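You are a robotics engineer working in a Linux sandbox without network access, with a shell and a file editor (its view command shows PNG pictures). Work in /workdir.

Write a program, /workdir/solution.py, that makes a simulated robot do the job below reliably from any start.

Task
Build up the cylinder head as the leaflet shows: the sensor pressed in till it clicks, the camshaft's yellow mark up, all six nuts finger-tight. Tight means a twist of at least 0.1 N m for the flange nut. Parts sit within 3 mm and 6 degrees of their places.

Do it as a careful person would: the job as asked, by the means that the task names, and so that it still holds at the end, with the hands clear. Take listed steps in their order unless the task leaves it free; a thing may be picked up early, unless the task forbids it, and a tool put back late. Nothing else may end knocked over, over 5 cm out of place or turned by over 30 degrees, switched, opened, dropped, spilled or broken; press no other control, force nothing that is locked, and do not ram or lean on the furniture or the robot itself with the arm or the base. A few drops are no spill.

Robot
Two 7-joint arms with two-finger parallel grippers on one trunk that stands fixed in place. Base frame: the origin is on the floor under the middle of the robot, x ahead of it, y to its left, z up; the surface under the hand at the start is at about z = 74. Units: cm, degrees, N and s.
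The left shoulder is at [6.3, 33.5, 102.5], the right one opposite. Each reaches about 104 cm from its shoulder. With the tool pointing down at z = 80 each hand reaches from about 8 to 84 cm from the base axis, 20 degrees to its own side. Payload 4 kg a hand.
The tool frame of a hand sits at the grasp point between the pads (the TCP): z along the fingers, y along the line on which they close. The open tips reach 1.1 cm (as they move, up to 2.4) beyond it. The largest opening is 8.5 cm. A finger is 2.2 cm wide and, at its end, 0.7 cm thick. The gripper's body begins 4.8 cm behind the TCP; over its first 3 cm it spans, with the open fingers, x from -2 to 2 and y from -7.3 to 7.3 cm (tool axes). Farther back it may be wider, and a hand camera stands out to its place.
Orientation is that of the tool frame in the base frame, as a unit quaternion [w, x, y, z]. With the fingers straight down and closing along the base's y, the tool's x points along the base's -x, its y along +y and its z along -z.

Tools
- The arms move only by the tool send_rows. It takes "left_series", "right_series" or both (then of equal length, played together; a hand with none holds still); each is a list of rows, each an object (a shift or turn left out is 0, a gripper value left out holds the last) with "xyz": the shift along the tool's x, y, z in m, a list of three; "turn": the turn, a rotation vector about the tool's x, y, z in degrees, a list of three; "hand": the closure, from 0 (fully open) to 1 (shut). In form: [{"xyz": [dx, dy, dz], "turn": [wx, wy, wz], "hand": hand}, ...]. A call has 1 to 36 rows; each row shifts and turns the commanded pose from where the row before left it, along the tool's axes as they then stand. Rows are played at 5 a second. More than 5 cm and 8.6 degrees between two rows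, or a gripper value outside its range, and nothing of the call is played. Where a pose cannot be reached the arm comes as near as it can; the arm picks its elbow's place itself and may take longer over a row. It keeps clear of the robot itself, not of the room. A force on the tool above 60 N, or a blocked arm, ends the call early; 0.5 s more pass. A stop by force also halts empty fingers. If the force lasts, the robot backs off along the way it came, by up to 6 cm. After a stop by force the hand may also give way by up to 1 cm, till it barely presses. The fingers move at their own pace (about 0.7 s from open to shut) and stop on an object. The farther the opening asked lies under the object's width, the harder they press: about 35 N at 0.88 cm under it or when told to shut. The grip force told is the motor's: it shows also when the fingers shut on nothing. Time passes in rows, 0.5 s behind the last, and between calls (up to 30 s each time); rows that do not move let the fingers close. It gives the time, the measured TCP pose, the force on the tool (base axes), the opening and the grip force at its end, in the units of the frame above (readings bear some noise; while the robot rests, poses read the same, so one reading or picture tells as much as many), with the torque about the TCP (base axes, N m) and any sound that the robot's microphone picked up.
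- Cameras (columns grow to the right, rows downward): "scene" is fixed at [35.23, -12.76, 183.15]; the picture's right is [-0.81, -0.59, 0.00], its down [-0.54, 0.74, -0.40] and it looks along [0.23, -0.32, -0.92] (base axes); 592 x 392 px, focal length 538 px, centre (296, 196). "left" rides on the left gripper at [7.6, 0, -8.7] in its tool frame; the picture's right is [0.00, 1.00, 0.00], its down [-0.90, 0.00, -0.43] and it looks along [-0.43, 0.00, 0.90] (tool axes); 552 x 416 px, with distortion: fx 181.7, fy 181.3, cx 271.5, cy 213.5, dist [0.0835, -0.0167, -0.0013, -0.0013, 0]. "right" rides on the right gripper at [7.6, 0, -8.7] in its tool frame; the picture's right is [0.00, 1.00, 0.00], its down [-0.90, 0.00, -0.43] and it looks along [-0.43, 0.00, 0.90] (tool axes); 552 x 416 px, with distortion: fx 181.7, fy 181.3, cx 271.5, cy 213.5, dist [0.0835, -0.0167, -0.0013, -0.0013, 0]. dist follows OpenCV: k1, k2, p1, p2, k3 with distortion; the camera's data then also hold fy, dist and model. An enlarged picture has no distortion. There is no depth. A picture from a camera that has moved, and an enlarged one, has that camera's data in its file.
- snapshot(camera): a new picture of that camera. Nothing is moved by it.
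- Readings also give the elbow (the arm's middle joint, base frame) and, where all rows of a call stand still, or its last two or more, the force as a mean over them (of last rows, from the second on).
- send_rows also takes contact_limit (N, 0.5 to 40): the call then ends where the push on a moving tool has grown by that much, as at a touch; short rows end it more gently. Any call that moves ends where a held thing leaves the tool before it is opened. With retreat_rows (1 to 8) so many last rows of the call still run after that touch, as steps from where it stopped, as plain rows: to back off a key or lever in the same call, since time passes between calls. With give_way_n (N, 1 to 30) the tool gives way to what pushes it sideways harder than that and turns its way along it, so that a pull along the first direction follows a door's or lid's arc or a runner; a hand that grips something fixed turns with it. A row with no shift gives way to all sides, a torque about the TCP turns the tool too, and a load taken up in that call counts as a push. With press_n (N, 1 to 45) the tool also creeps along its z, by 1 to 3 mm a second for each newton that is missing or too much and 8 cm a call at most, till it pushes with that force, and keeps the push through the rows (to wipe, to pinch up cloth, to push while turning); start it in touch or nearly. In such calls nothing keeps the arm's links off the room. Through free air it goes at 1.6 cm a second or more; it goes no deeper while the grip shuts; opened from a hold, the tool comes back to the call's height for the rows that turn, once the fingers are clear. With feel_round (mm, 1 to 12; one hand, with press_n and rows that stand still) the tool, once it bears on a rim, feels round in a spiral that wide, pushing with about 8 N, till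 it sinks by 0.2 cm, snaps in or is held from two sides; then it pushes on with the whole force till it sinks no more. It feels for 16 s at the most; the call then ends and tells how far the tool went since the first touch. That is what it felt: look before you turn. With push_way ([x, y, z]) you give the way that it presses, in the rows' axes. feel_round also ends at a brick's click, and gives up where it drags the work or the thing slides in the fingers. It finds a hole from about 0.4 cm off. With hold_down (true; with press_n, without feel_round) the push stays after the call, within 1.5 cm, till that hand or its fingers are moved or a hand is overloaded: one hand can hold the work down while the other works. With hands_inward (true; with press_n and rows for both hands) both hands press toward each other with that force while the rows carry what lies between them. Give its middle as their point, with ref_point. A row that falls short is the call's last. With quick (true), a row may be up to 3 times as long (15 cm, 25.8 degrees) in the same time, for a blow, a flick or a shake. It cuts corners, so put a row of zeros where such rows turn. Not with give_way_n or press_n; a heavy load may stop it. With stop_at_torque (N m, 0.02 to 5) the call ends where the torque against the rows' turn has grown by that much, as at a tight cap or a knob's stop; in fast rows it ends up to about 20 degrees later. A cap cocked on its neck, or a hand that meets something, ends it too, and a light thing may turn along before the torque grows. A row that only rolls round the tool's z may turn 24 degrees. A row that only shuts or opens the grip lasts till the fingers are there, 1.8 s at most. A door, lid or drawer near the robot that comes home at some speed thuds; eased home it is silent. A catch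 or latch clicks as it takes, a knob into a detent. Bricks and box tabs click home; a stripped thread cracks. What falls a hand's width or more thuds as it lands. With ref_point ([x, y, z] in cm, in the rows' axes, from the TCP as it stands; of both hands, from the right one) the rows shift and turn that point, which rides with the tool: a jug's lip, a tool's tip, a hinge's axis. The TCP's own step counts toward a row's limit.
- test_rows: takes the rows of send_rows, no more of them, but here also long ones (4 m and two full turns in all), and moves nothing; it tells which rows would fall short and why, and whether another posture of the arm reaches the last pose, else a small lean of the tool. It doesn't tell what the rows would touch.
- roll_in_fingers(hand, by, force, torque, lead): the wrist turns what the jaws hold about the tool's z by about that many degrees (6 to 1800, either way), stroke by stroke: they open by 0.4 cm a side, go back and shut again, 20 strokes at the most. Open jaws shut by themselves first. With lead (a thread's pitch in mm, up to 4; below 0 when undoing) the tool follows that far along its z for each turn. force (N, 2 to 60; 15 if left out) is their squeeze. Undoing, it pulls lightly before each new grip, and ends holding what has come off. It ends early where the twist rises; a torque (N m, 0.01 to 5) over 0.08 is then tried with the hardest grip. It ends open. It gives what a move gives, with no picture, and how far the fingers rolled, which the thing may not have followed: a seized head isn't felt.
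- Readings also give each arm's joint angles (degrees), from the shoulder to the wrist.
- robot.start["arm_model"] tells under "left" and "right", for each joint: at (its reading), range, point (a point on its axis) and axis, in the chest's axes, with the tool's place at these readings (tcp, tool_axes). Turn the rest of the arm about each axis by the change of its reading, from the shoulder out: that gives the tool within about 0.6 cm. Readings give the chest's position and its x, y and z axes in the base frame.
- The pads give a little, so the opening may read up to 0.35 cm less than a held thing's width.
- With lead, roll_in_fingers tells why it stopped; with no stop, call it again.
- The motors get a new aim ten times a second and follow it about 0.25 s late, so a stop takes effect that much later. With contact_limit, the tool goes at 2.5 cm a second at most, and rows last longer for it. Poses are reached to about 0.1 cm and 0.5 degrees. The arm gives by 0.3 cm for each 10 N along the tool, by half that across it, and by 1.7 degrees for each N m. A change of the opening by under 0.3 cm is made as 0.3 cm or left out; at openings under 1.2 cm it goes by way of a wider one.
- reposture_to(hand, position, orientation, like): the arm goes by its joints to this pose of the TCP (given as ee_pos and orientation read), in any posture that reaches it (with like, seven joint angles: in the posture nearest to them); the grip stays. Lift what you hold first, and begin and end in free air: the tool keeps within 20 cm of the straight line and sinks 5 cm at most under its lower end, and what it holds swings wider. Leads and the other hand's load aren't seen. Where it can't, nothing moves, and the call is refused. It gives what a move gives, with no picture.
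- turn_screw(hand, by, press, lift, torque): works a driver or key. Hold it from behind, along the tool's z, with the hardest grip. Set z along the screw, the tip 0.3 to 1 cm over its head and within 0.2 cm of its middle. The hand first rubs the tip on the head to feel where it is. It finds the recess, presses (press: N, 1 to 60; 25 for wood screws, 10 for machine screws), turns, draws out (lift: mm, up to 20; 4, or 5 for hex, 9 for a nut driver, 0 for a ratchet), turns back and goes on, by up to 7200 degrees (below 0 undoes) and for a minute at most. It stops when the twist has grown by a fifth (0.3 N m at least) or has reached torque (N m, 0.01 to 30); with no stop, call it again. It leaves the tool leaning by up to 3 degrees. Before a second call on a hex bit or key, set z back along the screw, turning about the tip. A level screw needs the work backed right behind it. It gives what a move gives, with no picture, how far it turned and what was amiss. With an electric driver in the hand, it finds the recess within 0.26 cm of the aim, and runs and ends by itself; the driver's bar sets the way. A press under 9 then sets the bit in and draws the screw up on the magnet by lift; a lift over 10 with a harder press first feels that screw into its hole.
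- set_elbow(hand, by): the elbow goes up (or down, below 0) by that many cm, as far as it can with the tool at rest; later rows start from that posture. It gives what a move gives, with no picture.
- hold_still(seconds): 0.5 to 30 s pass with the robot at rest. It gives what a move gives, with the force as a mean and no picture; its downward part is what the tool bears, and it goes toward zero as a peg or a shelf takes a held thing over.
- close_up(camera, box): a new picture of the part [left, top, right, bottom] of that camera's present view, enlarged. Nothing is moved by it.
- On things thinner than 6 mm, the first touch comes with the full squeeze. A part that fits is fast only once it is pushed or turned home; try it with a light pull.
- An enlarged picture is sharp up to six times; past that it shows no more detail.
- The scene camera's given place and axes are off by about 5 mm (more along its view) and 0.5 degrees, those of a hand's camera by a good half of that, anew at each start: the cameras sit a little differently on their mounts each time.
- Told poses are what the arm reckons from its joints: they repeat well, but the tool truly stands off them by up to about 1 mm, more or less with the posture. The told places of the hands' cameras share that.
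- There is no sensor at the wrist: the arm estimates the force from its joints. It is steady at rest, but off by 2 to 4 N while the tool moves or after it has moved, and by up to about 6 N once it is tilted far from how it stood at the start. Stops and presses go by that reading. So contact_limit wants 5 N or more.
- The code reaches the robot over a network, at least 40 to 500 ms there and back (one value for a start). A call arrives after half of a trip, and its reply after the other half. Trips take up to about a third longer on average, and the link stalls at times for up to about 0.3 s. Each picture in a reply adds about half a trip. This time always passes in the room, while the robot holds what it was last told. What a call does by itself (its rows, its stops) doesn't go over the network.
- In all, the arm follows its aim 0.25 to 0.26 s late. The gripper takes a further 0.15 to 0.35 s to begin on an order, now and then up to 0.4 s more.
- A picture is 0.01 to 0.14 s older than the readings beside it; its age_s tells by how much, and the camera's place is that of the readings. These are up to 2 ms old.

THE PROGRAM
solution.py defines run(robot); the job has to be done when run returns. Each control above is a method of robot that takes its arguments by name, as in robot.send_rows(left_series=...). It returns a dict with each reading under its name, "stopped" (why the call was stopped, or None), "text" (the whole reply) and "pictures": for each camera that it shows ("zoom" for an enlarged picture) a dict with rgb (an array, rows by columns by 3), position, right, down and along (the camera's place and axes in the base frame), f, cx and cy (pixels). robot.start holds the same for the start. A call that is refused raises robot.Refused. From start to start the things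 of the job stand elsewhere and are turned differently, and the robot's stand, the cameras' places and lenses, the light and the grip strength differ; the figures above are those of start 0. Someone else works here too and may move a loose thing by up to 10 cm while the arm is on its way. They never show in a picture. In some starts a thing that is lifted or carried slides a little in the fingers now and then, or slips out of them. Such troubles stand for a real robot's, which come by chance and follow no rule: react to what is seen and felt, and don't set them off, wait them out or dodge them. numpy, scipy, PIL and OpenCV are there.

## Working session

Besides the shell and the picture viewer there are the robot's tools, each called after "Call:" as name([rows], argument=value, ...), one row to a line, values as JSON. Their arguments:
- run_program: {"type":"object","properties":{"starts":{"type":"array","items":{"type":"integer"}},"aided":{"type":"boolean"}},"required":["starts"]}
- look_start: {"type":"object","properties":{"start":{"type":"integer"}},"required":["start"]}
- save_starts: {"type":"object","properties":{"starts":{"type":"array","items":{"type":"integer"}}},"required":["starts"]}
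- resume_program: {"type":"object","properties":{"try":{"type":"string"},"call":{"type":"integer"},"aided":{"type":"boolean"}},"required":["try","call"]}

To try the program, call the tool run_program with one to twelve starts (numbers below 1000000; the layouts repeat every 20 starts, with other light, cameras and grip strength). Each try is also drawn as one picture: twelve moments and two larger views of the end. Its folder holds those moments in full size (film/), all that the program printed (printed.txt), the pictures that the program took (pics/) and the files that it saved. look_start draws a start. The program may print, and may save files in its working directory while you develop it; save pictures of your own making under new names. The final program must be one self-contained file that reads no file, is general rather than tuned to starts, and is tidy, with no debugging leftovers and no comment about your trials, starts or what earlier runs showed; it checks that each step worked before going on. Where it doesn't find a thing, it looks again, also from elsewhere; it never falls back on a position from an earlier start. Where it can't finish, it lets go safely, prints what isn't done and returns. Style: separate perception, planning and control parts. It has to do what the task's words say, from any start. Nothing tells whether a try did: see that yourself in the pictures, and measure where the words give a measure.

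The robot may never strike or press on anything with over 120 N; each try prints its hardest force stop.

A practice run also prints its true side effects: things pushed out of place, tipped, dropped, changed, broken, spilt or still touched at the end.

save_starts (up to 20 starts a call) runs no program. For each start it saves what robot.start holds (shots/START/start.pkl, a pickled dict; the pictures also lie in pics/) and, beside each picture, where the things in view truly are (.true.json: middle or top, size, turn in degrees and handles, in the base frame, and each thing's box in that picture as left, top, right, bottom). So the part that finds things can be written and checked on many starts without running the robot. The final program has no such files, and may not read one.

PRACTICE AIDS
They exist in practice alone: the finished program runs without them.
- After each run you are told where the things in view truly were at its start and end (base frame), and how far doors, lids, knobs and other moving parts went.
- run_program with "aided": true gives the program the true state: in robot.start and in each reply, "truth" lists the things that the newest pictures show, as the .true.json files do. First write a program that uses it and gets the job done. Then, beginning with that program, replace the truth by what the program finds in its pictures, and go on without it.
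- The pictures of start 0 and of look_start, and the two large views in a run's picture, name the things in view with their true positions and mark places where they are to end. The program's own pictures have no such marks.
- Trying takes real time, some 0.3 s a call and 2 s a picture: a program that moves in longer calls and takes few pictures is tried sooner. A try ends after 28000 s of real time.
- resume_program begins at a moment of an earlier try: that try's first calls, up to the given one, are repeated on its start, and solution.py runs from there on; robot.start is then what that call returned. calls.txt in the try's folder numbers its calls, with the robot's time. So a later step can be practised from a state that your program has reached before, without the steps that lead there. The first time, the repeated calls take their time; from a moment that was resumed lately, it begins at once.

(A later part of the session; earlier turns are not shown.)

View /workdir/v/m161.png

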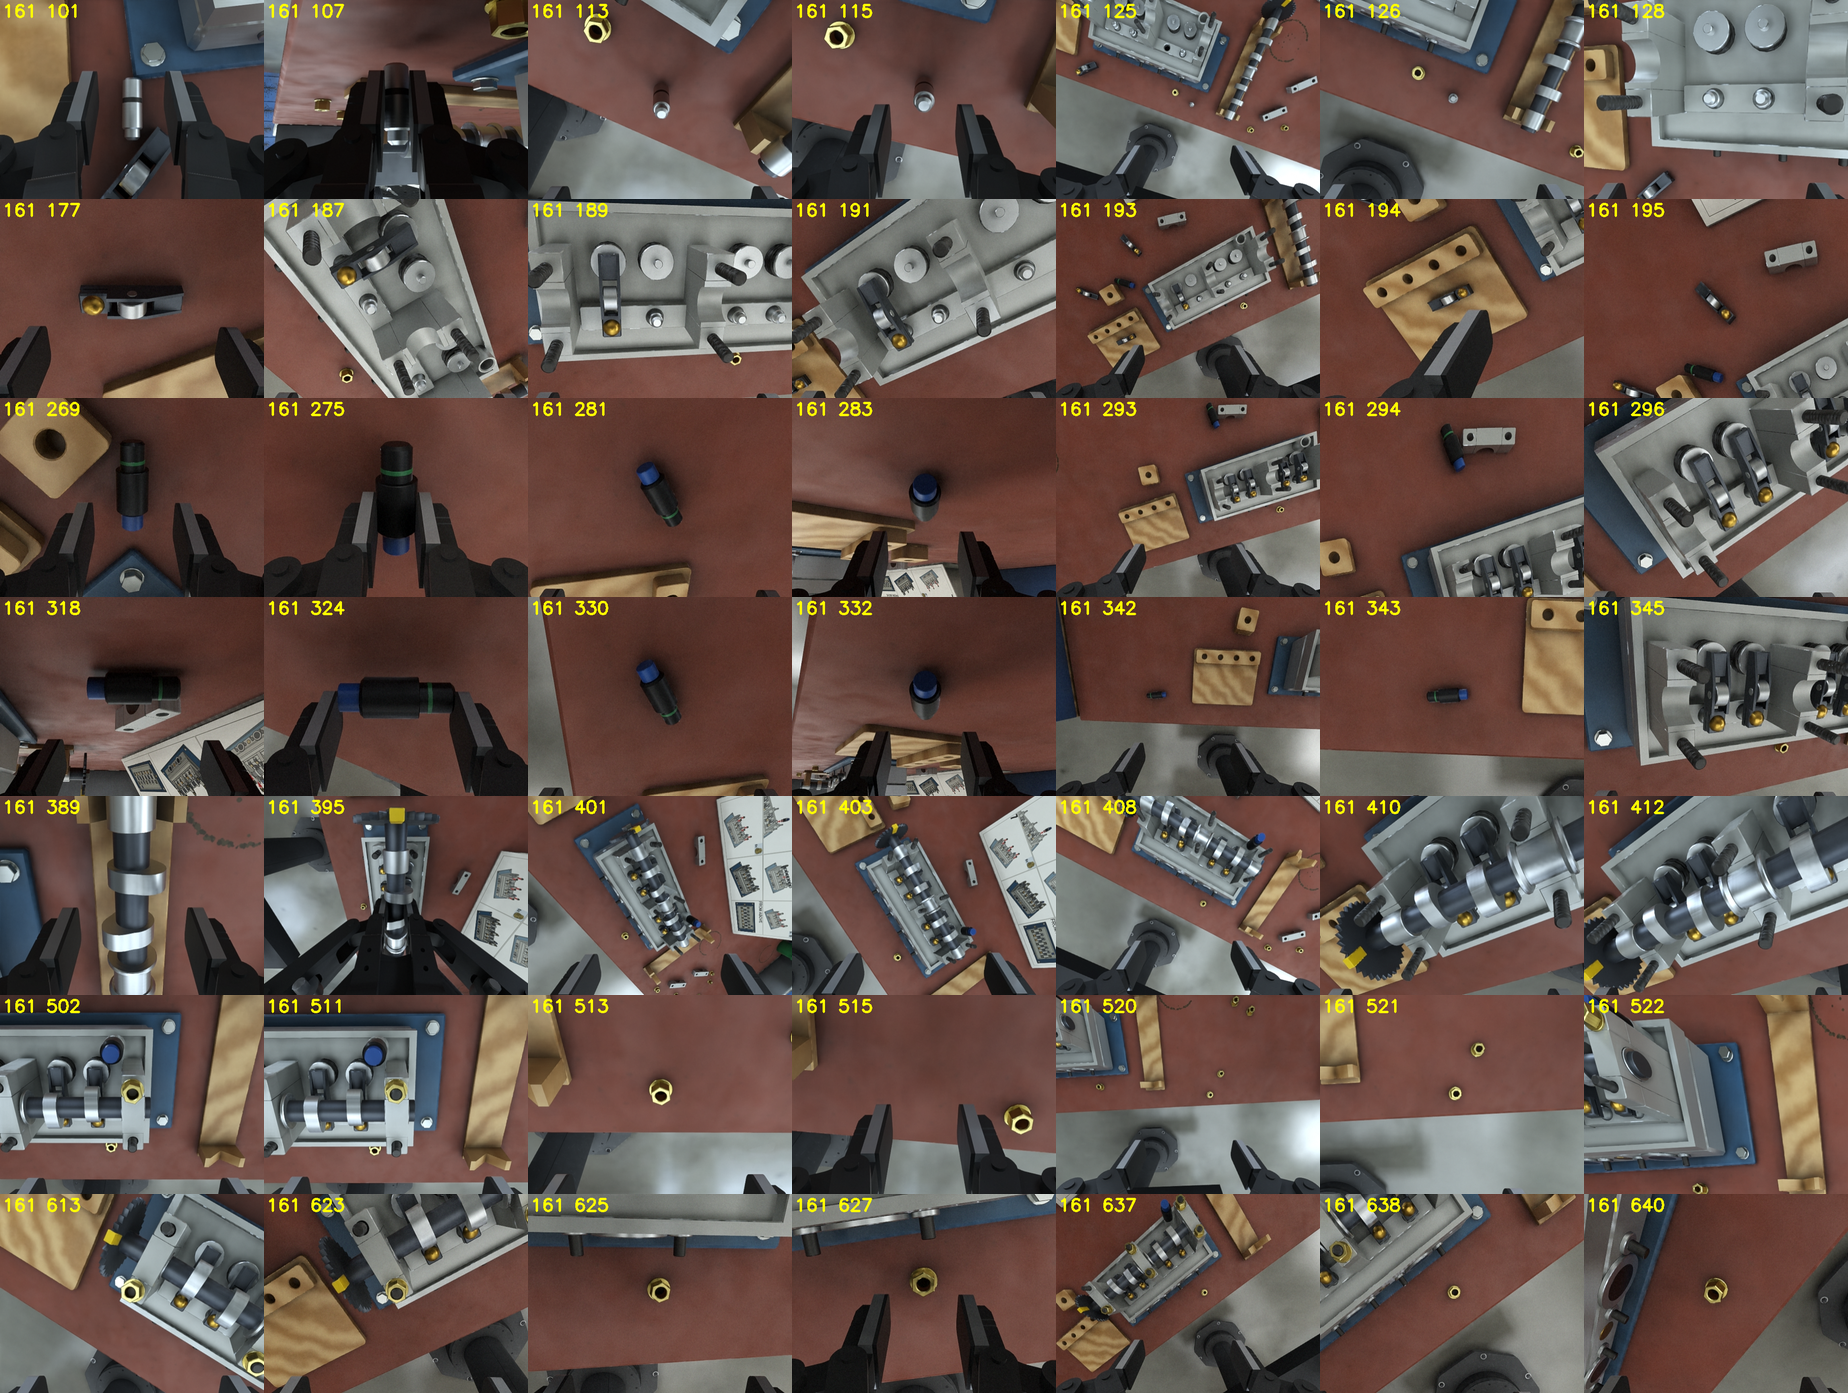

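View /workdir/v/m.png

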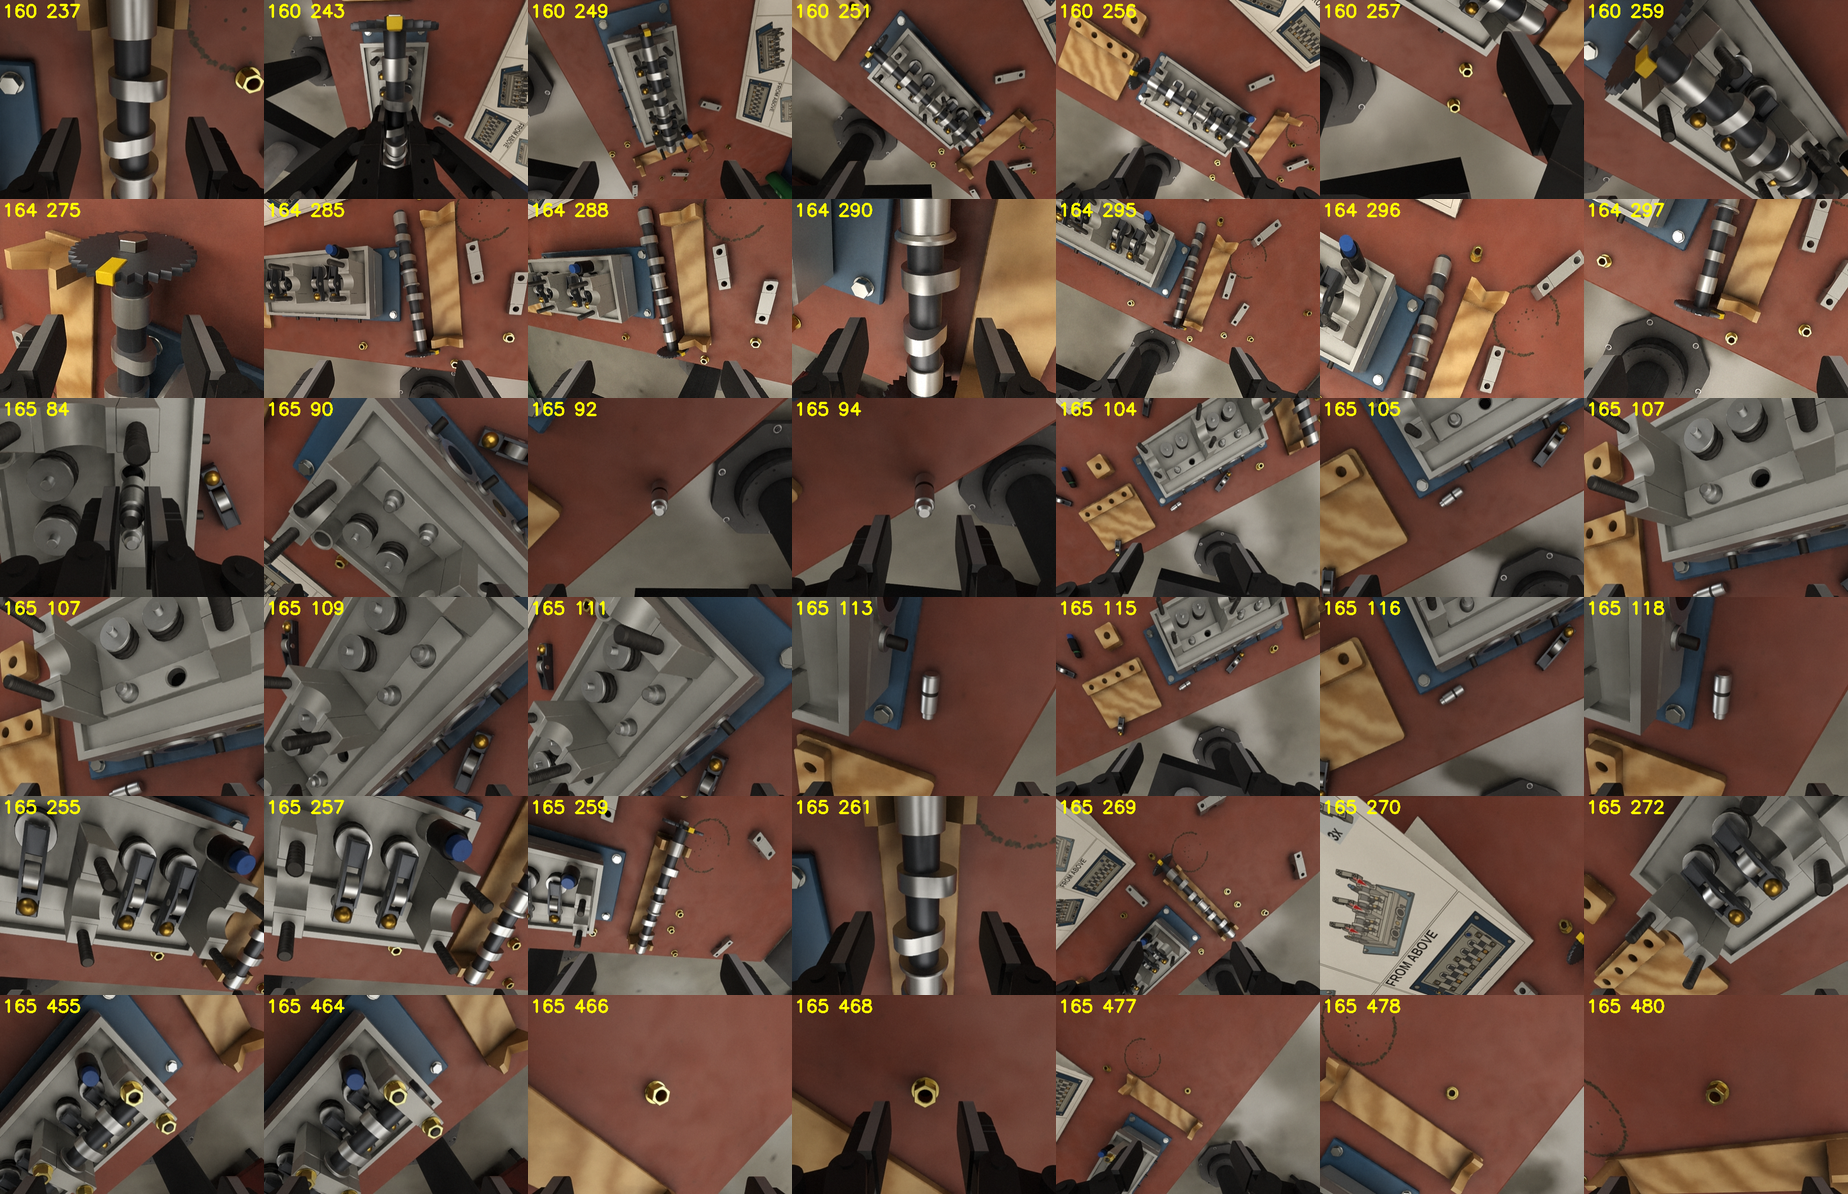

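```bash
cd /workdir && sed -n '/def come_down_on/,$p' src/50_job.py; sed -n '/def screw/,/^$/p;/def roll/,/^$/p' src/40_arm.py; grep -n "roll_in_fingers" src/*.py; sed -n '362,384p;522,542p' runs/041_start165/calls.txt | cut -c1-200
```

```text
    def come_down_on(self, thing, point, width, yaws):
        """Brings the fingertips straight down to that point of the thing, or till they touch."""
        found = self.planner().upright_tool(thing, point, width, yaws)
        if found is None:
            raise Trouble(f"the {thing.kind.name} cannot be reached from above")
        arm, tool = self.use(found[0]), found[1]
        self.travel(moved(tool, 2.5 * Z), width + 1.3 if width else 0.0)
        arm.feel(moved(tool, 0.6 * Z))
        arm.feel(tool, stride=0.3)
        return arm

    def press(self, thing):
        """Presses the thing down with the shut fingers, harder and harder. It tells whether it clicked."""
        arm = self.come_down_on(thing, thing.kind.body.points[:, 2].max() * Z, 0.0, range(0, 360, 15))
        arm.sounds.clear()
        for force in (20, 32, 45):
            if not arm.sounds:
                arm.push_down(force)
        arm.move(moved(arm.pose, HOVER * Z))
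        return bool(arm.sounds)

    def screw_down(self, nut, bottom):
        """Turns the nut down to that height with the fingers. It tells whether the twist came to what is asked."""
        arm = self.come_down_on(nut, 0.35 * Z, 1.3, heading(nut.pose[:3, 0]) + np.arange(0, 360, 60))
        stop = None
        while not stop and carry(arm.pose, fingertip(1.3) * Z)[2] > bottom + 0.2:
            stop = arm.roll(900, THREAD_LEAD, NUT_TORQUE)
        arm.move(moved(arm.pose, HOVER * Z))
        nut.pose = moved(nut.pose, (bottom - nut.pose[2, 3]) * Z)
        return bool(stop) and "torque" in stop

    def turn_mark_up(self, seat):
        """Checks the camshaft's mark, which the caps may have dragged aside, and turns it back to the top."""
        for attempt in range(5):
            roll = shaft_roll(self.view_down_on(carry(seat.pose, MARK + (3 - attempt) * X)), self.scene, seat)
            if roll is None:
                continue
            seat.thing.pose, seat.fast = seat.pose @ turn(X, roll), abs(roll) < MOST_ROLL
            if seat.fast:
                return
            arm = self.come_down_on(seat.thing, MARK, MARK_WIDTH, np.add(heading(seat.pose[:3, 0]), (90, 270)))
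            arm.grip(0)
            if abs(arm.opening - MARK_WIDTH) < 0.4:
                arm.feel(seat.pose @ inverse(seat.thing.pose) @ arm.pose)
            self.let_go(1.3)
        raise Trouble("the camshaft's mark does not come to the top")

    def secure(self, seat):
        """Checks a part that has been put in, and presses or screws it home where it has to be."""
        thing, proud = seat.thing, self.inspect(seat)
        for _ in range(3):
            if thing.kind is NUT:
                thing.pose = moved(thing.pose, max(proud, 0) * Z)
                tight = self.screw_down(thing, seat.pose[2, 3] - NUT_TRAVEL)
                proud = self.inspect(seat)
                seat.fast = tight and proud < 0.25
            elif thing.kind is SENSOR:
                clicked = self.press(thing)
                seat.fast = self.inspect(seat) < (0.3 if clicked else 0.12)
            elif proud < 0.25:
                return
            else:
                self.press(thing)
                proud = self.inspect(seat)
            if seat.fast:
                return
        raise Trouble(f"the {thing.kind.name} does not go home")

    # --- The job

    def build(self, steps):
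        """Fills the seats step by step. After a mishap it takes stock and goes on."""
        seats = [seat for step in steps for seat in step]
        bearings = next(seat for seat in seats if seat.kind is CAMSHAFT)
        for wide in self.search(seats):
            self.scene.note_clutter(copy(wide))
        self.scene.lay_ground()
        doubtful, scene_of_mishap, most_filled, patience = [], None, 0, PATIENCE
        while True:
            empty = next(filter(None, ([seat for seat in step if not seat.thing] for step in steps)), [])
            doubtful = [seat for seat in doubtful if seat.thing]
            filled = sum(bool(seat.thing) for seat in seats)
            if filled > most_filled and not doubtful:
                most_filled, patience = filled, PATIENCE
            try:
                if self.arm.load:
                    self.put(*self.place_for_load([]), [])
                elif scene_of_mishap is not None:
                    self.take_stock(seats, empty, scene_of_mishap)
                    scene_of_mishap, doubtful = None, exposed(steps)
                elif doubtful:
                    self.secure(doubtful[0])
                    doubtful.pop(0)
                elif not empty:
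                    return
                elif patience <= 0:
                    raise Trouble(f"the {empty[0].kind.name} gets no nearer to its place")
                elif empty[0].kind is NUT and not bearings.fast:
                    self.turn_mark_up(bearings)
                else:
                    patience -= 1
                    transfer = self.choose(empty)
                    self.take(transfer)
                    place = self.put(transfer.seat, transfer.goal, empty)
                    if place in empty:
                        doubtful = [place] + [seat for seat in exposed(steps) if len(empty) == 1 and seat is not place]
            except Trouble:
                patience -= 1
                scene_of_mishap, doubtful = self.arm.pose[:3, 3], exposed(steps)
                self.back_off()
                if patience <= 0 or self.vain_searches > MOST_VAIN_SEARCHES:
                    raise

    def stand_clear(self):
        """Sets down what is still held, and parks the working arm."""
        for action in (lambda: self.arm.load and self.put(*self.place_for_load([]), []), self.park):
            try:
                action()
            except Trouble:
                self.back_off()


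def exposed(steps):
    """The filled seats whose parts could still be knocked out, and put back."""
    covers = {ADJUSTER: FOLLOWER, FOLLOWER: CAMSHAFT, CAMSHAFT: CAP, CAP: NUT}
    filled = [seat for step in steps for seat in step if seat.thing]
    fitted = {seat.kind for seat in filled}
    return [seat for seat in filled if not seat.fast and covers.get(seat.kind) not in fitted]


def scene_from(view, head):
    scene = Scene(head)
    scene.note_bench(view, doubt=2)
    scene.lay_ground()
    return scene


def levelled(pose):
    return moved(turn(Z, heading(pose[:3, 0])), (*pose[:2, 3], BENCH_HEIGHT))


def seats_in(head):
    """The seats in the order of the leaflet's steps."""
    def seat(kind, place, drop, entry):
        return Seat(kind, head @ shift(*place), drop, entry)

    return ([seat(ADJUSTER, (x, BORE_Y, 5.0), 1.2, 2.2) for x in VALVE_X],
            [seat(FOLLOWER, (x, 0, 8.2), 0, 0.5) for x in VALVE_X],
            [seat(SENSOR, (*BOSS, BOSS_TOP), 0.7, 1.65)],
            [seat(CAMSHAFT, (0, 0, CAM_AXIS), 0, 4.5)],
            [seat(CAP, (x, 0, CAM_AXIS), 1.5, 2.95) for x in TOWER_X],
            [seat(NUT, (x, y, 13.8), 0, 0.45) for x in TOWER_X for y in both(STUD_Y)])


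def run(robot):
    fitter, steps = Fitter(robot), seats_in(np.eye(4))
    try:
        fitter.survey()
        steps = seats_in(fitter.scene.head.pose)
        fitter.build(steps)
    except Trouble as trouble:
        undone = Counter(seat.kind.name for step in steps for seat in step
                         if not seat.thing or (seat.kind in (SENSOR, CAMSHAFT, NUT) and not seat.fast))
        print(f"Giving up: {trouble}. Not done:", ", ".join(f"{count} x {name}" for name, count in undone.items()))
    else:
        print("Done: all parts were seen in their places, the sensor is home, the mark is up and the nuts are tight.")
    finally:
        fitter.stand_clear()
    def roll(self, by, lead, torque):
        """Turns what lies between the fingers, stroke by stroke. It tells why that stopped, or None."""
        return self.call(self.robot.roll_in_fingers, hand=self.side, by=by, lead=lead, torque=torque)

src/40_arm.py:87:        return self.call(self.robot.roll_in_fingers, hand=self.side, by=by, lead=lead, torque=torque)
362 688.6 s send_rows
363 690.7 s send_rows
364 691.9 s send_rows
365 695.0 s send_rows
366 695.1 s close_up
367 698.2 s send_rows
368 700.0 s send_rows
369 701.4 s send_rows
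370 764.2 s roll_in_fingers
371 833.5 s roll_in_fingers
372 878.5 s roll_in_fingers
373 879.7 s send_rows
374 883.0 s send_rows
375 883.1 s close_up
376 886.0 s send_rows
377 887.8 s send_rows
378 889.2 s send_rows
379 917.9 s roll_in_fingers
380 919.1 s send_rows
381 922.2 s send_rows
382 922.3 s close_up
383 927.2 s send_rows
384 927.3 s close_up
522 1869.2 s send_rows
523 1870.8 s send_rows
524 1872.0 s send_rows
525 1875.6 s send_rows
526 1875.7 s close_up
527 1879.0 s send_rows
528 1880.8 s send_rows
529 1882.2 s send_rows
530 1945.0 s roll_in_fingers
531 2003.0 s roll_in_fingers
532 2004.2 s send_rows
533 2007.4 s send_rows
534 2007.5 s close_up
535 2010.7 s send_rows
536 2012.5 s send_rows
537 2013.8 s send_rows
538 2071.3 s roll_in_fingers
539 2072.5 s send_rows
540 2075.9 s send_rows
541 2076.0 s close_up
542 2080.6 s send_rows
```

```bash
cd /workdir && grep -n "NUT_TORQUE\s*=\|THREAD_LEAD\s*=\|THREAD_LEAD,\|NUT_TRAVEL" src/*.py | head; sed -n 20,90p src/40_arm.py; ls runs/041_start165/pics | tail -5
```

```text
src/50_job.py:7:NUT_TRAVEL = 0.7            # from where a nut rests on its thread down to the cap
src/50_job.py:8:THREAD_LEAD = 1.25          # mm
src/50_job.py:9:NUT_TORQUE = 0.2            # N m
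src/50_job.py:401:            stop = arm.roll(900, THREAD_LEAD, NUT_TORQUE)
src/50_job.py:428:                tight = self.screw_down(thing, seat.pose[2, 3] - NUT_TRAVEL)

    MOST_ROWS = 36

    def __init__(self, robot, side):
        self.robot, self.side = robot, side
        self.load = None        # the part that it holds, posed in the tool's frame
        self.sounds = []
        self.bare_reach = Reach(robot.start, side)
        self.offset = np.zeros(3)       # how far the tool truly stands off its readings
        self.note(robot.start)
        self.lens = robot.start["pictures"][side]
        self.told_mount = self.mount = inverse(self.pose) @ camera_pose(self.lens)

    @property
    def reach(self):
        return self.bare_reach.laden(self.load.kind.mass if self.load else 0.0)

    def note(self, reply):
        """Takes over the readings of a reply."""
        self.reply = reply
        w, x, y, z = self.read("orientation")
        self.pose = pose_of(Rotation.from_quat([x, y, z, w]).as_matrix(), self.offset + self.read("ee_pos"))
        self.opening = float(np.clip(self.read("width"), 0, FULL_OPENING))
        self.twist = self.reach.sign * self.read("joint angles")[6]
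        self.sounds += [reply["heard"]] if reply.get("heard") else []
        if self.opening < 0.5:
            self.load = None

    def read(self, name):
        return self.reply[f"{self.side}_{name}"]

    def call(self, control, **arguments):
        """Works one of the robot's controls. It tells why that was cut short or refused, or None."""
        try:
            self.note(control(**arguments))
        except self.robot.Refused as refusal:
            return str(refusal)
        return self.reply["stopped"]

    def send(self, rows, **options):
        return self.call(self.robot.send_rows, **{f"{self.side}_series": rows}, **options)

    def follow(self, poses, opening=None, **options):
        """Takes the tool through the poses, one row for each. It tells why it stopped, or None."""
        steps = [step_between(a, b) for a, b in zip([self.pose, *poses], poses)]
        rows = [{"xyz": (step[:3] / 100).tolist(), "turn": step[3:].tolist()} for step in steps] + [{}]
        if opening is not None:
            rows[0]["hand"] = closure(opening)
        for first in range(0, len(rows), self.MOST_ROWS):
            stop = self.send(rows[first:first + self.MOST_ROWS], **options)
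            if stop:
                return stop
        return None

    def move(self, *poses):
        return self.follow(paced([self.pose, *map(self.reach.leaned_in, poses)]))

    def feel(self, *poses, stride=0.5):
        """Moves slowly through the poses until the tool touches something."""
        self.follow(paced([self.pose, *map(self.reach.leaned_in, poses)], stride, 2.0), contact_limit=TOUCH)

    def push_down(self, force, **options):
        """Presses straight down on what the tool touches."""
        self.send([{}] * 8, press_n=force, push_way=(-self.pose[2, :3]).tolist(), **options)

    def roll(self, by, lead, torque):
        """Turns what lies between the fingers, stroke by stroke. It tells why that stopped, or None."""
        return self.call(self.robot.roll_in_fingers, hand=self.side, by=by, lead=lead, torque=torque)

    def raise_elbow(self):
        """Brings the elbow back up where it has wandered far to one side."""
586_zoom.png
595_zoom.json
595_zoom.png
603_zoom.json
603_zoom.png
```

```bash
cd /workdir && cat > rolldev.py <<'EOF'
def run(robot):
    s = robot.start
    print("start:", s.get("stopped"), "|", str(s.get("text"))[:600].replace("\n", " / "))
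    side = min(("left", "right"), key=lambda k: s[k + "_ee_pos"][2])
    for i in range(4):
        r = robot.roll_in_fingers(hand=side, by=900, lead=1.25, torque=0.2)
        print(i, r["stopped"], r[side + "_ee_pos"], r[side + "_ft_force"], r[side + "_ft_torque"], r[side + "_width"])
        print("   ", [l for l in r["text"].split("\n") if not l.startswith(("left_", "right_", "chest"))])
EOF
cp rolldev.py solution.py
```

```text
(no output)
```

Call:
resume_program(try="041_start165", call=529)

```text
start 165: the program ran to its end; ended at 2007 s after 4 calls; force stops 0; side effects: ch nut5 is still touched; picture: runs/042_start165/film.png
truly, at the start (base frame, cm): lash adjuster middle [51.4, 63.9, 75.8], turned -34.0 degrees; roller follower middle [34.1, 78.0, 74.9], turned 170.0 degrees; lash adjuster middle [35.8, 42.6, 75.8], turned 96.0 degrees; roller follower middle [63.4, 59.0, 74.9], turned 86.0 degrees; lash adjuster middle [64.1, 51.0, 75.8], turned -143.0 degrees; roller follower middle [51.3, 35.8, 74.9], turned 72.0 degrees; lash adjuster middle [24.8, 73.8, 75.8], turned -136.0 degrees; roller follower middle [24.2, 59.7, 75.6], turned -84.0 degrees; camshaft middle [73.2, 29.0, 78.1], turned -135.0 degrees; bearing cap middle [82.1, 2.7, 74.9], turned 114.0 degrees; bearing cap middle [96.4, 26.0, 74.9], turned -154.0 degrees; bearing cap middle [75.0, 45.6, 74.9], turned -47.0 degrees; flange nut middle [57.6, 27.8, 74.6], turned 38.0 degrees; flange nut middle [69.4, 50.6, 74.6], turned -59.0 degrees; flange nut middle [75.9, 20.6, 74.6], turned -128.0 degrees; flange nut middle [72.2, 17.5, 74.6], turned -29.0 degrees
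truly, at the end (base frame, cm): lash adjuster middle [59.6, 37.7, 80.8], turned -100.0 degrees; roller follower middle [51.2, 49.1, 83.1], turned -45.0 degrees; lash adjuster middle [52.1, 45.1, 80.8], turned -56.0 degrees; roller follower middle [58.7, 41.7, 83.1], turned -45.0 degrees; lash adjuster middle [57.1, 40.2, 80.8], turned 149.0 degrees; roller follower middle [61.1, 39.2, 83.1], turned -45.0 degrees; lash adjuster middle [49.7, 47.6, 80.8], turned 101.0 degrees; roller follower middle [53.7, 46.6, 83.1], turned -45.0 degrees; camshaft middle [55.3, 45.1, 85.3], turned -45.0 degrees; bearing cap middle [63.7, 36.8, 86.2], turned 135.0 degrees; bearing cap middle [48.8, 51.6, 86.2], turned -44.0 degrees; bearing cap middle [56.2, 44.2, 86.2], turned -45.0 degrees; flange nut middle [65.3, 38.5, 87.6], turned 109.0 degrees; flange nut middle [57.9, 45.9, 87.6], turned -45.0 degrees; flange nut middle [47.1, 49.9, 87.6], turned -31.0 degrees; flange nut middle [61.9, 35.1, 87.6], turned -3.0 degrees
start: None | t: 1882.2 / left_ee_pos: [50.57, 53.48, 90.79] / left_orientation: [-0.001, 0.922, 0.388, -0.001] / left_ft_force: [1.0, -0.2, -1.3] / left_ft_torque: [-0.02, 0.2, 0.28] / left_width: 2.65 / left_gripper_force: 0.0 / left_joint angles: [-15.2, 32.2, 14.8, 90.1, -9.0, 59.0, -13.2] / left_elbow: [27.61, 39.51, 138.01] / right_ee_pos: [19.61, -60.98, 111.36] / right_orientation: [0.001, 0.852, -0.524, 0.0] / right_ft_force: [-0.1, 0.9, -0.7] / right_ft_torque: [-0.06, -0.09, 0.02] / right_width: 8.51 / right_gripper_force: 0.1 / right_joint angles: [-43.6, -0.9, 20.3, 95.0, 0.4, 85.9, 0.8] / right_elbow: [5.31, -33.08, 144.6] / l
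0 None [50.47, 53.37, 90.66] [1.9, -1.3, 0.4] [0.17, 0.42, 0.22] 2.0
    ['t: 1945.0', 'fingers rolled: 900.0', 'strokes: 6']
1 the grip shut on nothing [50.58, 53.51, 90.86] [-0.4, 0.2, -1.6] [-0.08, -0.02, 0.21] 0.0
    ['t: 2003.0', 'fingers rolled: 590.0', 'strokes: 4', 'stopped: the grip shut on nothing']
2 the jaws are shut, and hold nothing [50.59, 53.52, 90.86] [-0.3, 0.3, -1.8] [-0.08, -0.03, 0.21] 0.0
    ['t: 2005.1', 'fingers rolled: 0.0', 'strokes: 0', 'stopped: the jaws are shut, and hold nothing']
3 the jaws are shut, and hold nothing [50.6, 53.52, 90.86] [-0.3, 0.2, -1.9] [-0.06, -0.03, 0.22] 0.0
    ['t: 2007.2', 'fingers rolled: 0.0', 'strokes: 0', 'stopped: the jaws are shut, and hold nothing']
```

```bash
cd /workdir && cp final_v10.py solution.py; cat stub.py; cat hook.py | head -70; sed -n 90,175p src/40_arm.py; sed -n '/def inspect/,/def come_down_on/p' src/50_job.py; sed -n '/^def view_error/,/^$/p;/^def fingertip/,/^$/p' src/*.py
```

```text
import sys; sys.path.insert(0,'/workdir'); import hook
def run(robot): hook.main(robot)
"""dev: logging hooks round lib (log.txt, views.pkl in the run folder)"""
import os
os.environ['OMP_NUM_THREADS']=os.environ['OPENBLAS_NUM_THREADS']='1'
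import sys,time,pickle,traceback,inspect
import numpy as np, lib
from lib import *
cv2.setNumThreads(1)
np.set_printoptions(suppress=True,linewidth=200)
S=dict(n=0,t=0,f=None,truth=None)
LOG=open('log.txt','w',buffering=1); os.makedirs('views',exist_ok=True)
def say(*a): print(f"[{S['n']:4d} {S['t']:6.1f}]",*a,file=LOG)
def H(p):
    sc=S['f'] and S['f'].scene
    return (carry(inverse(sc.head.pose),p) if sc else np.asarray(p)).round(2).tolist()
def R(x): return np.round(x,2).tolist()
def lean(T): return round(float(angle_between(T[:3,2],-Z)))
def nm(k): return k.name.split()[-1]
def TH(t): return f"{nm(t.kind)}{H(t.middle)} up{np.round(t.pose[2,:3],2).tolist()} s{t.support:.2f}"
class Proxy:
    def __init__(s,r): s.r=r; s.start=r.start; s.Refused=r.Refused
    def __getattr__(s,name):
        def call(**kw):
            r=getattr(s.r,name)(**kw); S['n']+=1; S['t']=r.get('t',S['t']); S['truth']=r.get('truth')
            ex={k:v for k,v in r.items() if not k.startswith(('left_','right_','chest','left joints','right joints','stopped')) and k not in('text','t','pictures','truth')}
            if name not in('close_up','snapshot'):
                h=kw.get('hand') or ('left' if 'left_series' in kw else 'right'); opt={k:v for k,v in kw.items() if 'series' not in k}
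                JT.append((h,r[h+'_ee_pos'],r[h+'_orientation'],r[h+'_joint angles'],r[h+'_elbow'])); ex.pop('stops so far',0); opt.pop('push_way',0)
                if (opt and 'contact_limit' not in opt) or ex or r.get('stopped') or VERB: say('   .',name[:9],h[0],len(kw.get(h+'_series',[])),opt or '',H(r[h+'_ee_pos']),'F',r[h+'_ft_force'],'w',r[h+'_width'],(r.get('stopped') or '')[:60],ex or '')
            return r
        return call
VERB=False; JT=[]
def wrap(obj,name,after=None,before=None):
    if not hasattr(obj,name): return
    f=getattr(obj,name)
    def g(*a,**k):
        if before: before(*a,**k)
        try: r=f(*a,**k)
        except Trouble as e:
            if not getattr(e,'said',0): say('TROUBLE',name,e); e.said=1
            raise
        if after: after(r,*a,**k)
        return r
    setattr(obj,name,g)
def things(L): return [(t.kind.name,t.pose.copy(),t.support) for t in L]
def keep(v,a,*_,**__):
    sc=S['f'].scene; fr=[x.function for x in inspect.stack()[2:9] if x.function!='g']
    pickle.dump(dict(n=S['n'],png=cv2.imencode('.png',v.rgb)[1],tag=fr,side=a.side,pose=a.pose,mount=a.mount,w=a.opening,f=v.focal,c=v.centre+.5,load=a.load and things([a.load])[0],truth=S['truth'],
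        scene=sc and dict(head=sc.head.pose,fixtures=things(sc.fixtures),loose=things(sc.loose),fitted=things(sc.fitted),bench=sc.bench,clutter=[c.corners for c in sc.clutter])),open(f"views/{S['n']:04d}.pkl",'wb'))
wrap(Arm,'view',keep)
wrap(Fitter,'__init__',lambda r,f,*a:S.update(f=f))
def surveyed(r,f):
    from collections import Counter
    say('SURVEY',R(f.scene.head.pose[:3,3]),round(heading(f.scene.head.pose[:3,0]),2),dict(Counter(nm(t.kind) for t in f.scene.things())),'clutter',[H(c.points.mean(0)) for c in f.scene.clutter],'cal',[a.mount is not a.told_mount for a in f.arms.values()],'cpu',round(time.process_time()))
    sc=f.scene; pickle.dump(dict(head=sc.head.pose,fixtures=things(sc.fixtures),loose=things(sc.loose),fitted=[],bench=sc.bench,clutter=[c.corners for c in sc.clutter]),open('scene.pkl','wb'))
wrap(Fitter,'take',lambda r,f,t:say('  held w',R(f.arm.opening),'F',f.arm.read('ft_force'),'M',f.arm.read('ft_torque')),
     lambda f,t:say('TAKE',t.side[0],TH(t.thing),'cost',R(t.cost),'w',t.width,'lean',lean(t.pick),lean(t.goal@inverse(t.thing.pose)@t.pick),'hold',R((inverse(t.pick)@t.thing.pose)[:3,3]),'->',H(t.goal[:3,3])))
def tr_near(p,kind):
    L=[t for t in S['truth'] or [] if t['name']==kind.name and 'centre' in t]
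    return min(L,key=lambda t:np.linalg.norm(t['centre']-p)) if L else None
def held(r,v,tool,load):
    t,slid=r; b=t.kind.body.points; c=carry(t.pose,(b.min(0)+b.max(0))/2); T=tr_near(carry(tool,c),t.kind); ex=''
    if T is not None:
        d=carry(inverse(tool),T['centre'])-c
        if np.linalg.norm(d)<3: ex=f"true-fit {R(d)} tilt {T['tilt']}"
    say('  inhand',"SLID" if slid else '','s',R(t.support),R(np.r_[t.middle-load.middle,step_between(np.eye(4),t.pose@inverse(load.pose))[3:]]),ex)
wrap(lib,'held_pose',held)
wrap(lib,'lying_pose',lambda r,v,sc,t:say('  lying',None if r is None else R(np.r_[sc.head.pose[:3,:3].T@(carry(r,t.kind.middle)-t.middle),step_between(t.pose,r)[3:]]),'s',R(S['fit'].support),S['fit'].samples))
wrap(lib,'fit_edges',lambda r,*a,**k:S.update(fit=r))
wrap(lib,'head_near',lambda r,v,sc,p,*a:say('  head s',R(r.support),r.samples,R(step_between(moved(sc.head.pose,p-sc.head.pose[:3,3]),r.pose@inverse(sc.head.pose)@moved(sc.head.pose,p-sc.head.pose[:3,3])))))
wrap(Arm,'correct',lambda r,a,v,e:say('  offset',a.side[0],R(S['f'].scene.head.pose[:3,:3].T@a.offset)))
        """Brings the elbow back up where it has wandered far to one side."""
        if self.reach.swivel(self.pose, self.read("elbow")) > self.reach.SWIVEL + 5:
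            self.call(self.robot.set_elbow, hand=self.side, by=25)

    @property
    def winding(self):
        """How far the upper arm is turned about itself."""
        return abs(self.read("joint angles")[2])

    def unwind(self):
        """Turns the first and the third joint back against each other, which an upright upper arm allows."""
        reach, angles = self.reach, self.read("joint angles")
        first = -reach.sign * heading(reach.wrist(self.pose) - reach.shoulder)
        self.call(self.robot.reposture_to, hand=self.side, position=self.read("ee_pos"),
                  orientation=self.read("orientation"), like=[first, 0, 0, angles[3], 0, angles[5], 0])

    def grip(self, opening):
        self.send([{"hand": closure(opening)}])

    def close_up(self, target, scale):
        """A picture of the target with about so many pixels for each cm, as far as the camera can."""
        lens, size = self.lens, np.array(self.lens["rgb"].shape[1::-1])
        local = carry(inverse(self.pose @ self.mount), target)
        local[2] = max(local[2], 0.5 * np.linalg.norm(local))
        matrix = np.array([[lens["f"], 0, lens["cx"]], [0, lens["fy"], lens["cy"]], [0, 0, 1]])
        pixel = cv2.projectPoints(local[None], np.zeros(3), np.zeros(3), matrix, np.array(lens["dist"]))[0].ravel()
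        half = size / 2 / np.clip(scale * local[2] / lens["f"], 1.15, 6)
        pixel = np.clip(pixel, half, size - half)
        box = [int(value) for value in (*(pixel - half), *(pixel + half))]
        picture = self.robot.close_up(camera=self.side, box=box)["pictures"]["zoom"]
        self.pose = moved(camera_pose(picture) @ inverse(self.told_mount), self.offset)
        return picture

    def view(self, target, scale):
        picture = self.close_up(target, scale)
        return View(picture, self.pose @ self.mount, join(fingers(self.opening), PALM).at(self.pose))

    def correct(self, view, error):
        """Takes into account that the arm's last view shows all things that far off their places."""
        self.offset -= error
        self.pose = moved(self.pose, -error)
        view.pose, view.screen = moved(view.pose, -error), view.screen.at(shift(*-error))

    def calibrate(self):
        """Finds out how the camera sits on the tool, from the open fingers."""
        if self.mount is self.told_mount:
            mount = true_mount(self.close_up(carry(self.pose, -0.5 * Z), 33), self.told_mount)
            self.mount = self.mount if mount is None else mount
    def inspect(self, seat):
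        """How much too high the part stands in its seat. One that sits askew counts as loose again."""
        thing, eyes, sightings = seat.thing, [], []
        for _ in range(3):
            view = self.look_at(thing, self.arm.pose, eyes)
            self.arm.correct(view, view_error(view, self.scene, thing.middle))
            seen = seated_pose(view, self.scene, thing)
            eyes.append(view.eye)
            off = step_between(thing.pose, seen.pose)
            askew = np.linalg.norm(off[:2]) > 0.22 or np.linalg.norm(off[3:5 if thing.kind.turns > 2 else 6]) > 4
            if seen.support < 0.55:
                continue
            if not askew:
                thing.pose = thing.pose @ turn(Z, off[5] * (thing.kind is NUT))
                return off[2]
            if any(np.linalg.norm(seen.middle - earlier.middle) < 0.7 for earlier in sightings):
                self.scene.loose.append(seen)
                break
            sightings.append(seen)
        self.scene.fitted.remove(thing)
        seat.thing = None
        raise Trouble(f"the {thing.kind.name} does not sit in its place")

    def come_down_on(self, thing, point, width, yaws):
def fingertip(opening):
    """How far the fingertips reach beyond the TCP."""
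    return np.sqrt(5.73 ** 2 - (opening / 2 - 0.55) ** 2) - 3.275

def view_error(view, scene, point, screen=None):
    """How far off its place the view shows the head near that point."""
    fit = head_near(view, scene, point, 0.1, screen)
    if fit.support < 0.7:
        fit = max(fit, head_near(view, scene, point, 0.2, screen), key=lambda fit: fit.support)
    return (carry(fit.pose @ inverse(scene.head.pose), point) - point) * (fit.support > FAIR_SUPPORT)
```

```bash
cd /workdir && cp stub.py solution.py; sed -n 70,120p hook.py | cut -c1-260
```

```text
wrap(Arm,'correct',lambda r,a,v,e:say('  offset',a.side[0],R(S['f'].scene.head.pose[:3,:3].T@a.offset)))
wrap(lib,'seated_pose',lambda r,v,sc,t,*a:say('  seated s',R(r.support),R(np.r_[sc.head.pose[:3,:3].T@(r.middle-t.middle),step_between(t.pose,r.pose)[3:]])))
wrap(Fitter,'lower',lambda r,f,p,g:say('  lower',r,f.arm.load and R(np.r_[f.scene.head.pose[:3,:3].T@((f.arm.pose@f.arm.load.pose)[:3,3]-g[:3,3])])))
wrap(Fitter,'put',lambda r,f,p,g,s:say('  PUT',nm(r.kind),'seat' if r in s else 'stop',H(r.pose[:3,3])))
wrap(Fitter,'sweep',lambda r,f,p:say('  swept',H(p)[:2],len(r[1])))
def searched(r,f,seats,*a):
    if not a: surveyed(r,f)
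    else: say('  searched',len(r),'lacks',[nm(k) for k in f.scene.lacks(seats)],[TH(t) for t in f.scene.loose if np.linalg.norm((t.middle-a[0])[:2])<10])
wrap(Fitter,'search',searched)
wrap(Scene,'observe',lambda r,sc,v,k,t=None:t and say('  looked',TH(t),'=>',[TH(x) for x in sc.loose if np.linalg.norm(x.middle-t.middle)<3]))
wrap(Fitter,'shove',lambda r,f,s:say('  shoved',TH(s.thing)),lambda f,s:say('SHOVE',s.side[0],TH(s.thing),'from',H(s.start[:3,3]),'lean',lean(s.start),R(f.scene.head.pose[:3,:3].T@s.push)))
wrap(Fitter,'haul',lambda r,f,t:say('  hauled',TH(t.thing),'F',f.arm.read('ft_force')),lambda f,t:say('HAUL',t.side[0],TH(t.thing),'cost',R(t.cost),'at',H(t.pick[:3,3]),'lean',lean(t.pick),'->',H(t.goal[:3,3])))
wrap(lib,'shaft_roll',lambda r,v,sc,s:say('  ROLL',r and R(r),'eye',H(v.eye)))
wrap(lib,'fallen_in',lambda r,v,sc,k:say('  INHEAD',TH(r),r.samples))
wrap(Fitter,'search_seat',lambda r,f,s:say('  SEATS',H(s.pose[:3,3]),bool(s.thing)))
for n in('grasp','cross','travel','choose','survey','build','press','screw_down','secure','inspect','look_at','come_down_on','turn_mark_up','place_for_load'): wrap(Fitter,n)
wrap(Fitter,'back_off',lambda r,f:say('  backed off',H(f.arm.pose[:3,3]),'load',bool(f.arm.load)))
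def main(robot,fn=None):
    t=time.time(); pickle.dump(robot.start,open('start.pkl','wb'))
    try: (fn or lib.run)(Proxy(robot))
    except Exception as e: say(traceback.format_exc()); print('EXC',repr(e))
    pickle.dump(JT,open('joints.pkl','wb'))
    say('END real',round(time.time()-t),'cpu',round(time.process_time()))
def resumed(robot,run,n):
    """a Fitter with the state that the run had at its last view before call n"""
    import dv,os,types
    L=[e for e in dv.views(run) if e['n']<=n+1]; d=dv.rundir(run)
    st=pickle.load(open(d+'/start.pkl' if os.path.exists(d+'/start.pkl') else f"/workdir/shots/{int(d.split('start')[-1])}/start.pkl",'rb'))
    now=robot.start; robot.start=st; f=Fitter(robot); S['n']=n
    for side,a in f.arms.items():
        a.note(now); m=[e['mount'] for e in L if e['side']==side]
        if m: a.mount=m[-1]
    e=L[-1]; f.arm=f.arms[e['side']]; f.scene=dv.scene_of(e['scene']); f.arm.load=e['load'] and dv.thing(e['load'])
    return f
def truth(name,near=None):
    L=[t for t in S['truth'] or [] if name in t['name']]
    return [{k:t[k] for k in('centre','yaw','tilt','foot_top_z')} for t in L if near is None or np.linalg.norm(np.subtract(t['centre'],near))<4]
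```

Call:
run_program(starts=[165,161], aided=true)

```text
start 165: the program ran to its end; ended at 1929 s after 498 calls; force stops 0; side effects: none; picture: runs/043_start165/film.png
truly, at the start (base frame, cm): lash adjuster middle [51.4, 63.9, 75.8], turned -34.0 degrees; roller follower middle [34.1, 78.0, 74.9], turned 170.0 degrees; lash adjuster middle [35.8, 42.6, 75.8], turned 96.0 degrees; roller follower middle [63.4, 59.0, 74.9], turned 86.0 degrees; lash adjuster middle [64.1, 51.0, 75.8], turned -143.0 degrees; roller follower middle [51.3, 35.8, 74.9], turned 72.0 degrees; lash adjuster middle [24.8, 73.8, 75.8], turned -136.0 degrees; roller follower middle [24.2, 59.7, 75.6], turned -84.0 degrees; camshaft middle [73.2, 29.0, 78.1], turned -135.0 degrees; bearing cap middle [82.1, 2.7, 74.9], turned 114.0 degrees; bearing cap middle [96.4, 26.0, 74.9], turned -154.0 degrees; bearing cap middle [75.0, 45.6, 74.9], turned -47.0 degrees; flange nut middle [57.6, 27.8, 74.6], turned 38.0 degrees; flange nut middle [69.4, 50.6, 74.6], turned -59.0 degrees; flange nut middle [75.9, 20.6, 74.6], turned -128.0 degrees; flange nut middle [72.2, 17.5, 74.6], turned -29.0 degrees
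truly, at the end (base frame, cm): lash adjuster middle [49.7, 47.6, 80.8], turned -103.0 degrees; roller follower middle [51.2, 49.1, 83.1], turned -45.0 degrees; lash adjuster middle [52.1, 45.1, 80.8], turned -146.0 degrees; roller follower middle [58.7, 41.7, 83.1], turned -46.0 degrees; lash adjuster middle [57.1, 40.2, 80.8], turned 146.0 degrees; roller follower middle [61.1, 39.2, 83.1], turned -45.0 degrees; lash adjuster middle [59.6, 37.7, 80.8], turned 73.0 degrees; roller follower middle [53.7, 46.7, 83.1], turned -45.0 degrees; camshaft middle [55.4, 45.0, 85.3], turned -45.0 degrees; bearing cap middle [63.7, 36.7, 86.2], turned 135.0 degrees; bearing cap middle [48.8, 51.7, 86.2], turned -45.0 degrees; bearing cap middle [56.3, 44.2, 86.2], turned -45.0 degrees; flange nut middle [54.5, 42.5, 87.6], turned 124.0 degrees; flange nut middle [57.9, 45.9, 87.6], turned -46.0 degrees; flange nut middle [65.3, 38.5, 87.6], turned -130.0 degrees; flange nut middle [61.9, 35.1, 87.6], turned -2.0 degrees
Done: all parts were seen in their places, the sensor is home, the mark is up and the nuts are tight.

start 161: the program ran to its end; ended at 2100 s after 546 calls; force stops 0; side effects: none; picture: runs/043_start161/film.png
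truly, at the start (base frame, cm): lash adjuster middle [55.6, 2.0, 75.8], turned 35.0 degrees; roller follower middle [61.6, 39.7, 74.9], turned -119.0 degrees; lash adjuster middle [72.3, 34.9, 75.8], turned -56.0 degrees; roller follower middle [78.9, 26.6, 74.9], turned 131.0 degrees; lash adjuster middle [58.6, 31.6, 76.7], turned 37.0 degrees; roller follower middle [83.5, 9.3, 74.9], turned -72.0 degrees; lash adjuster middle [57.0, 12.8, 74.6], turned -97.0 degrees; roller follower middle [53.3, 13.2, 74.9], turned -138.0 degrees; camshaft middle [67.2, -26.3, 78.1], turned 180.0 degrees; bearing cap middle [83.2, -2.6, 74.9], turned -16.0 degrees; bearing cap middle [69.5, -42.1, 74.9], turned 45.0 degrees; bearing cap middle [60.0, -38.9, 74.9], turned -136.0 degrees; flange nut middle [53.5, -35.4, 74.6], turned -53.0 degrees; flange nut middle [71.6, -51.6, 74.6], turned -175.0 degrees; flange nut middle [57.5, -44.5, 74.6], turned -90.0 degrees; flange nut middle [73.7, -47.8, 74.6], turned -2.0 degrees
truly, at the end (base frame, cm): lash adjuster middle [63.8, 0.0, 80.8], turned 132.0 degrees; roller follower middle [66.0, -0.1, 83.1], turned -90.0 degrees; lash adjuster middle [63.8, -10.5, 80.8], turned -146.0 degrees; roller follower middle [66.0, -10.6, 83.1], turned -90.0 degrees; lash adjuster middle [63.8, 3.5, 80.8], turned -36.0 degrees; roller follower middle [66.0, -7.0, 83.1], turned -90.0 degrees; lash adjuster middle [63.8, -7.0, 80.8], turned 101.0 degrees; roller follower middle [66.0, 3.5, 83.1], turned -90.0 degrees; camshaft middle [66.0, -2.3, 85.3], turned -90.0 degrees; bearing cap middle [66.0, 7.0, 86.2], turned 90.0 degrees; bearing cap middle [66.0, -14.1, 86.2], turned 90.0 degrees; bearing cap middle [66.0, -3.6, 86.2], turned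 -90.0 degrees; flange nut middle [63.6, -3.5, 87.6], turned -33.0 degrees; flange nut middle [68.4, 7.0, 87.6], turned -160.0 degrees; flange nut middle [63.6, 7.0, 87.6], turned -32.0 degrees; flange nut middle [63.6, -14.0, 87.6], turned 3.0 degrees
Done: all parts were seen in their places, the sensor is home, the mark is up and the nuts are tight.
```

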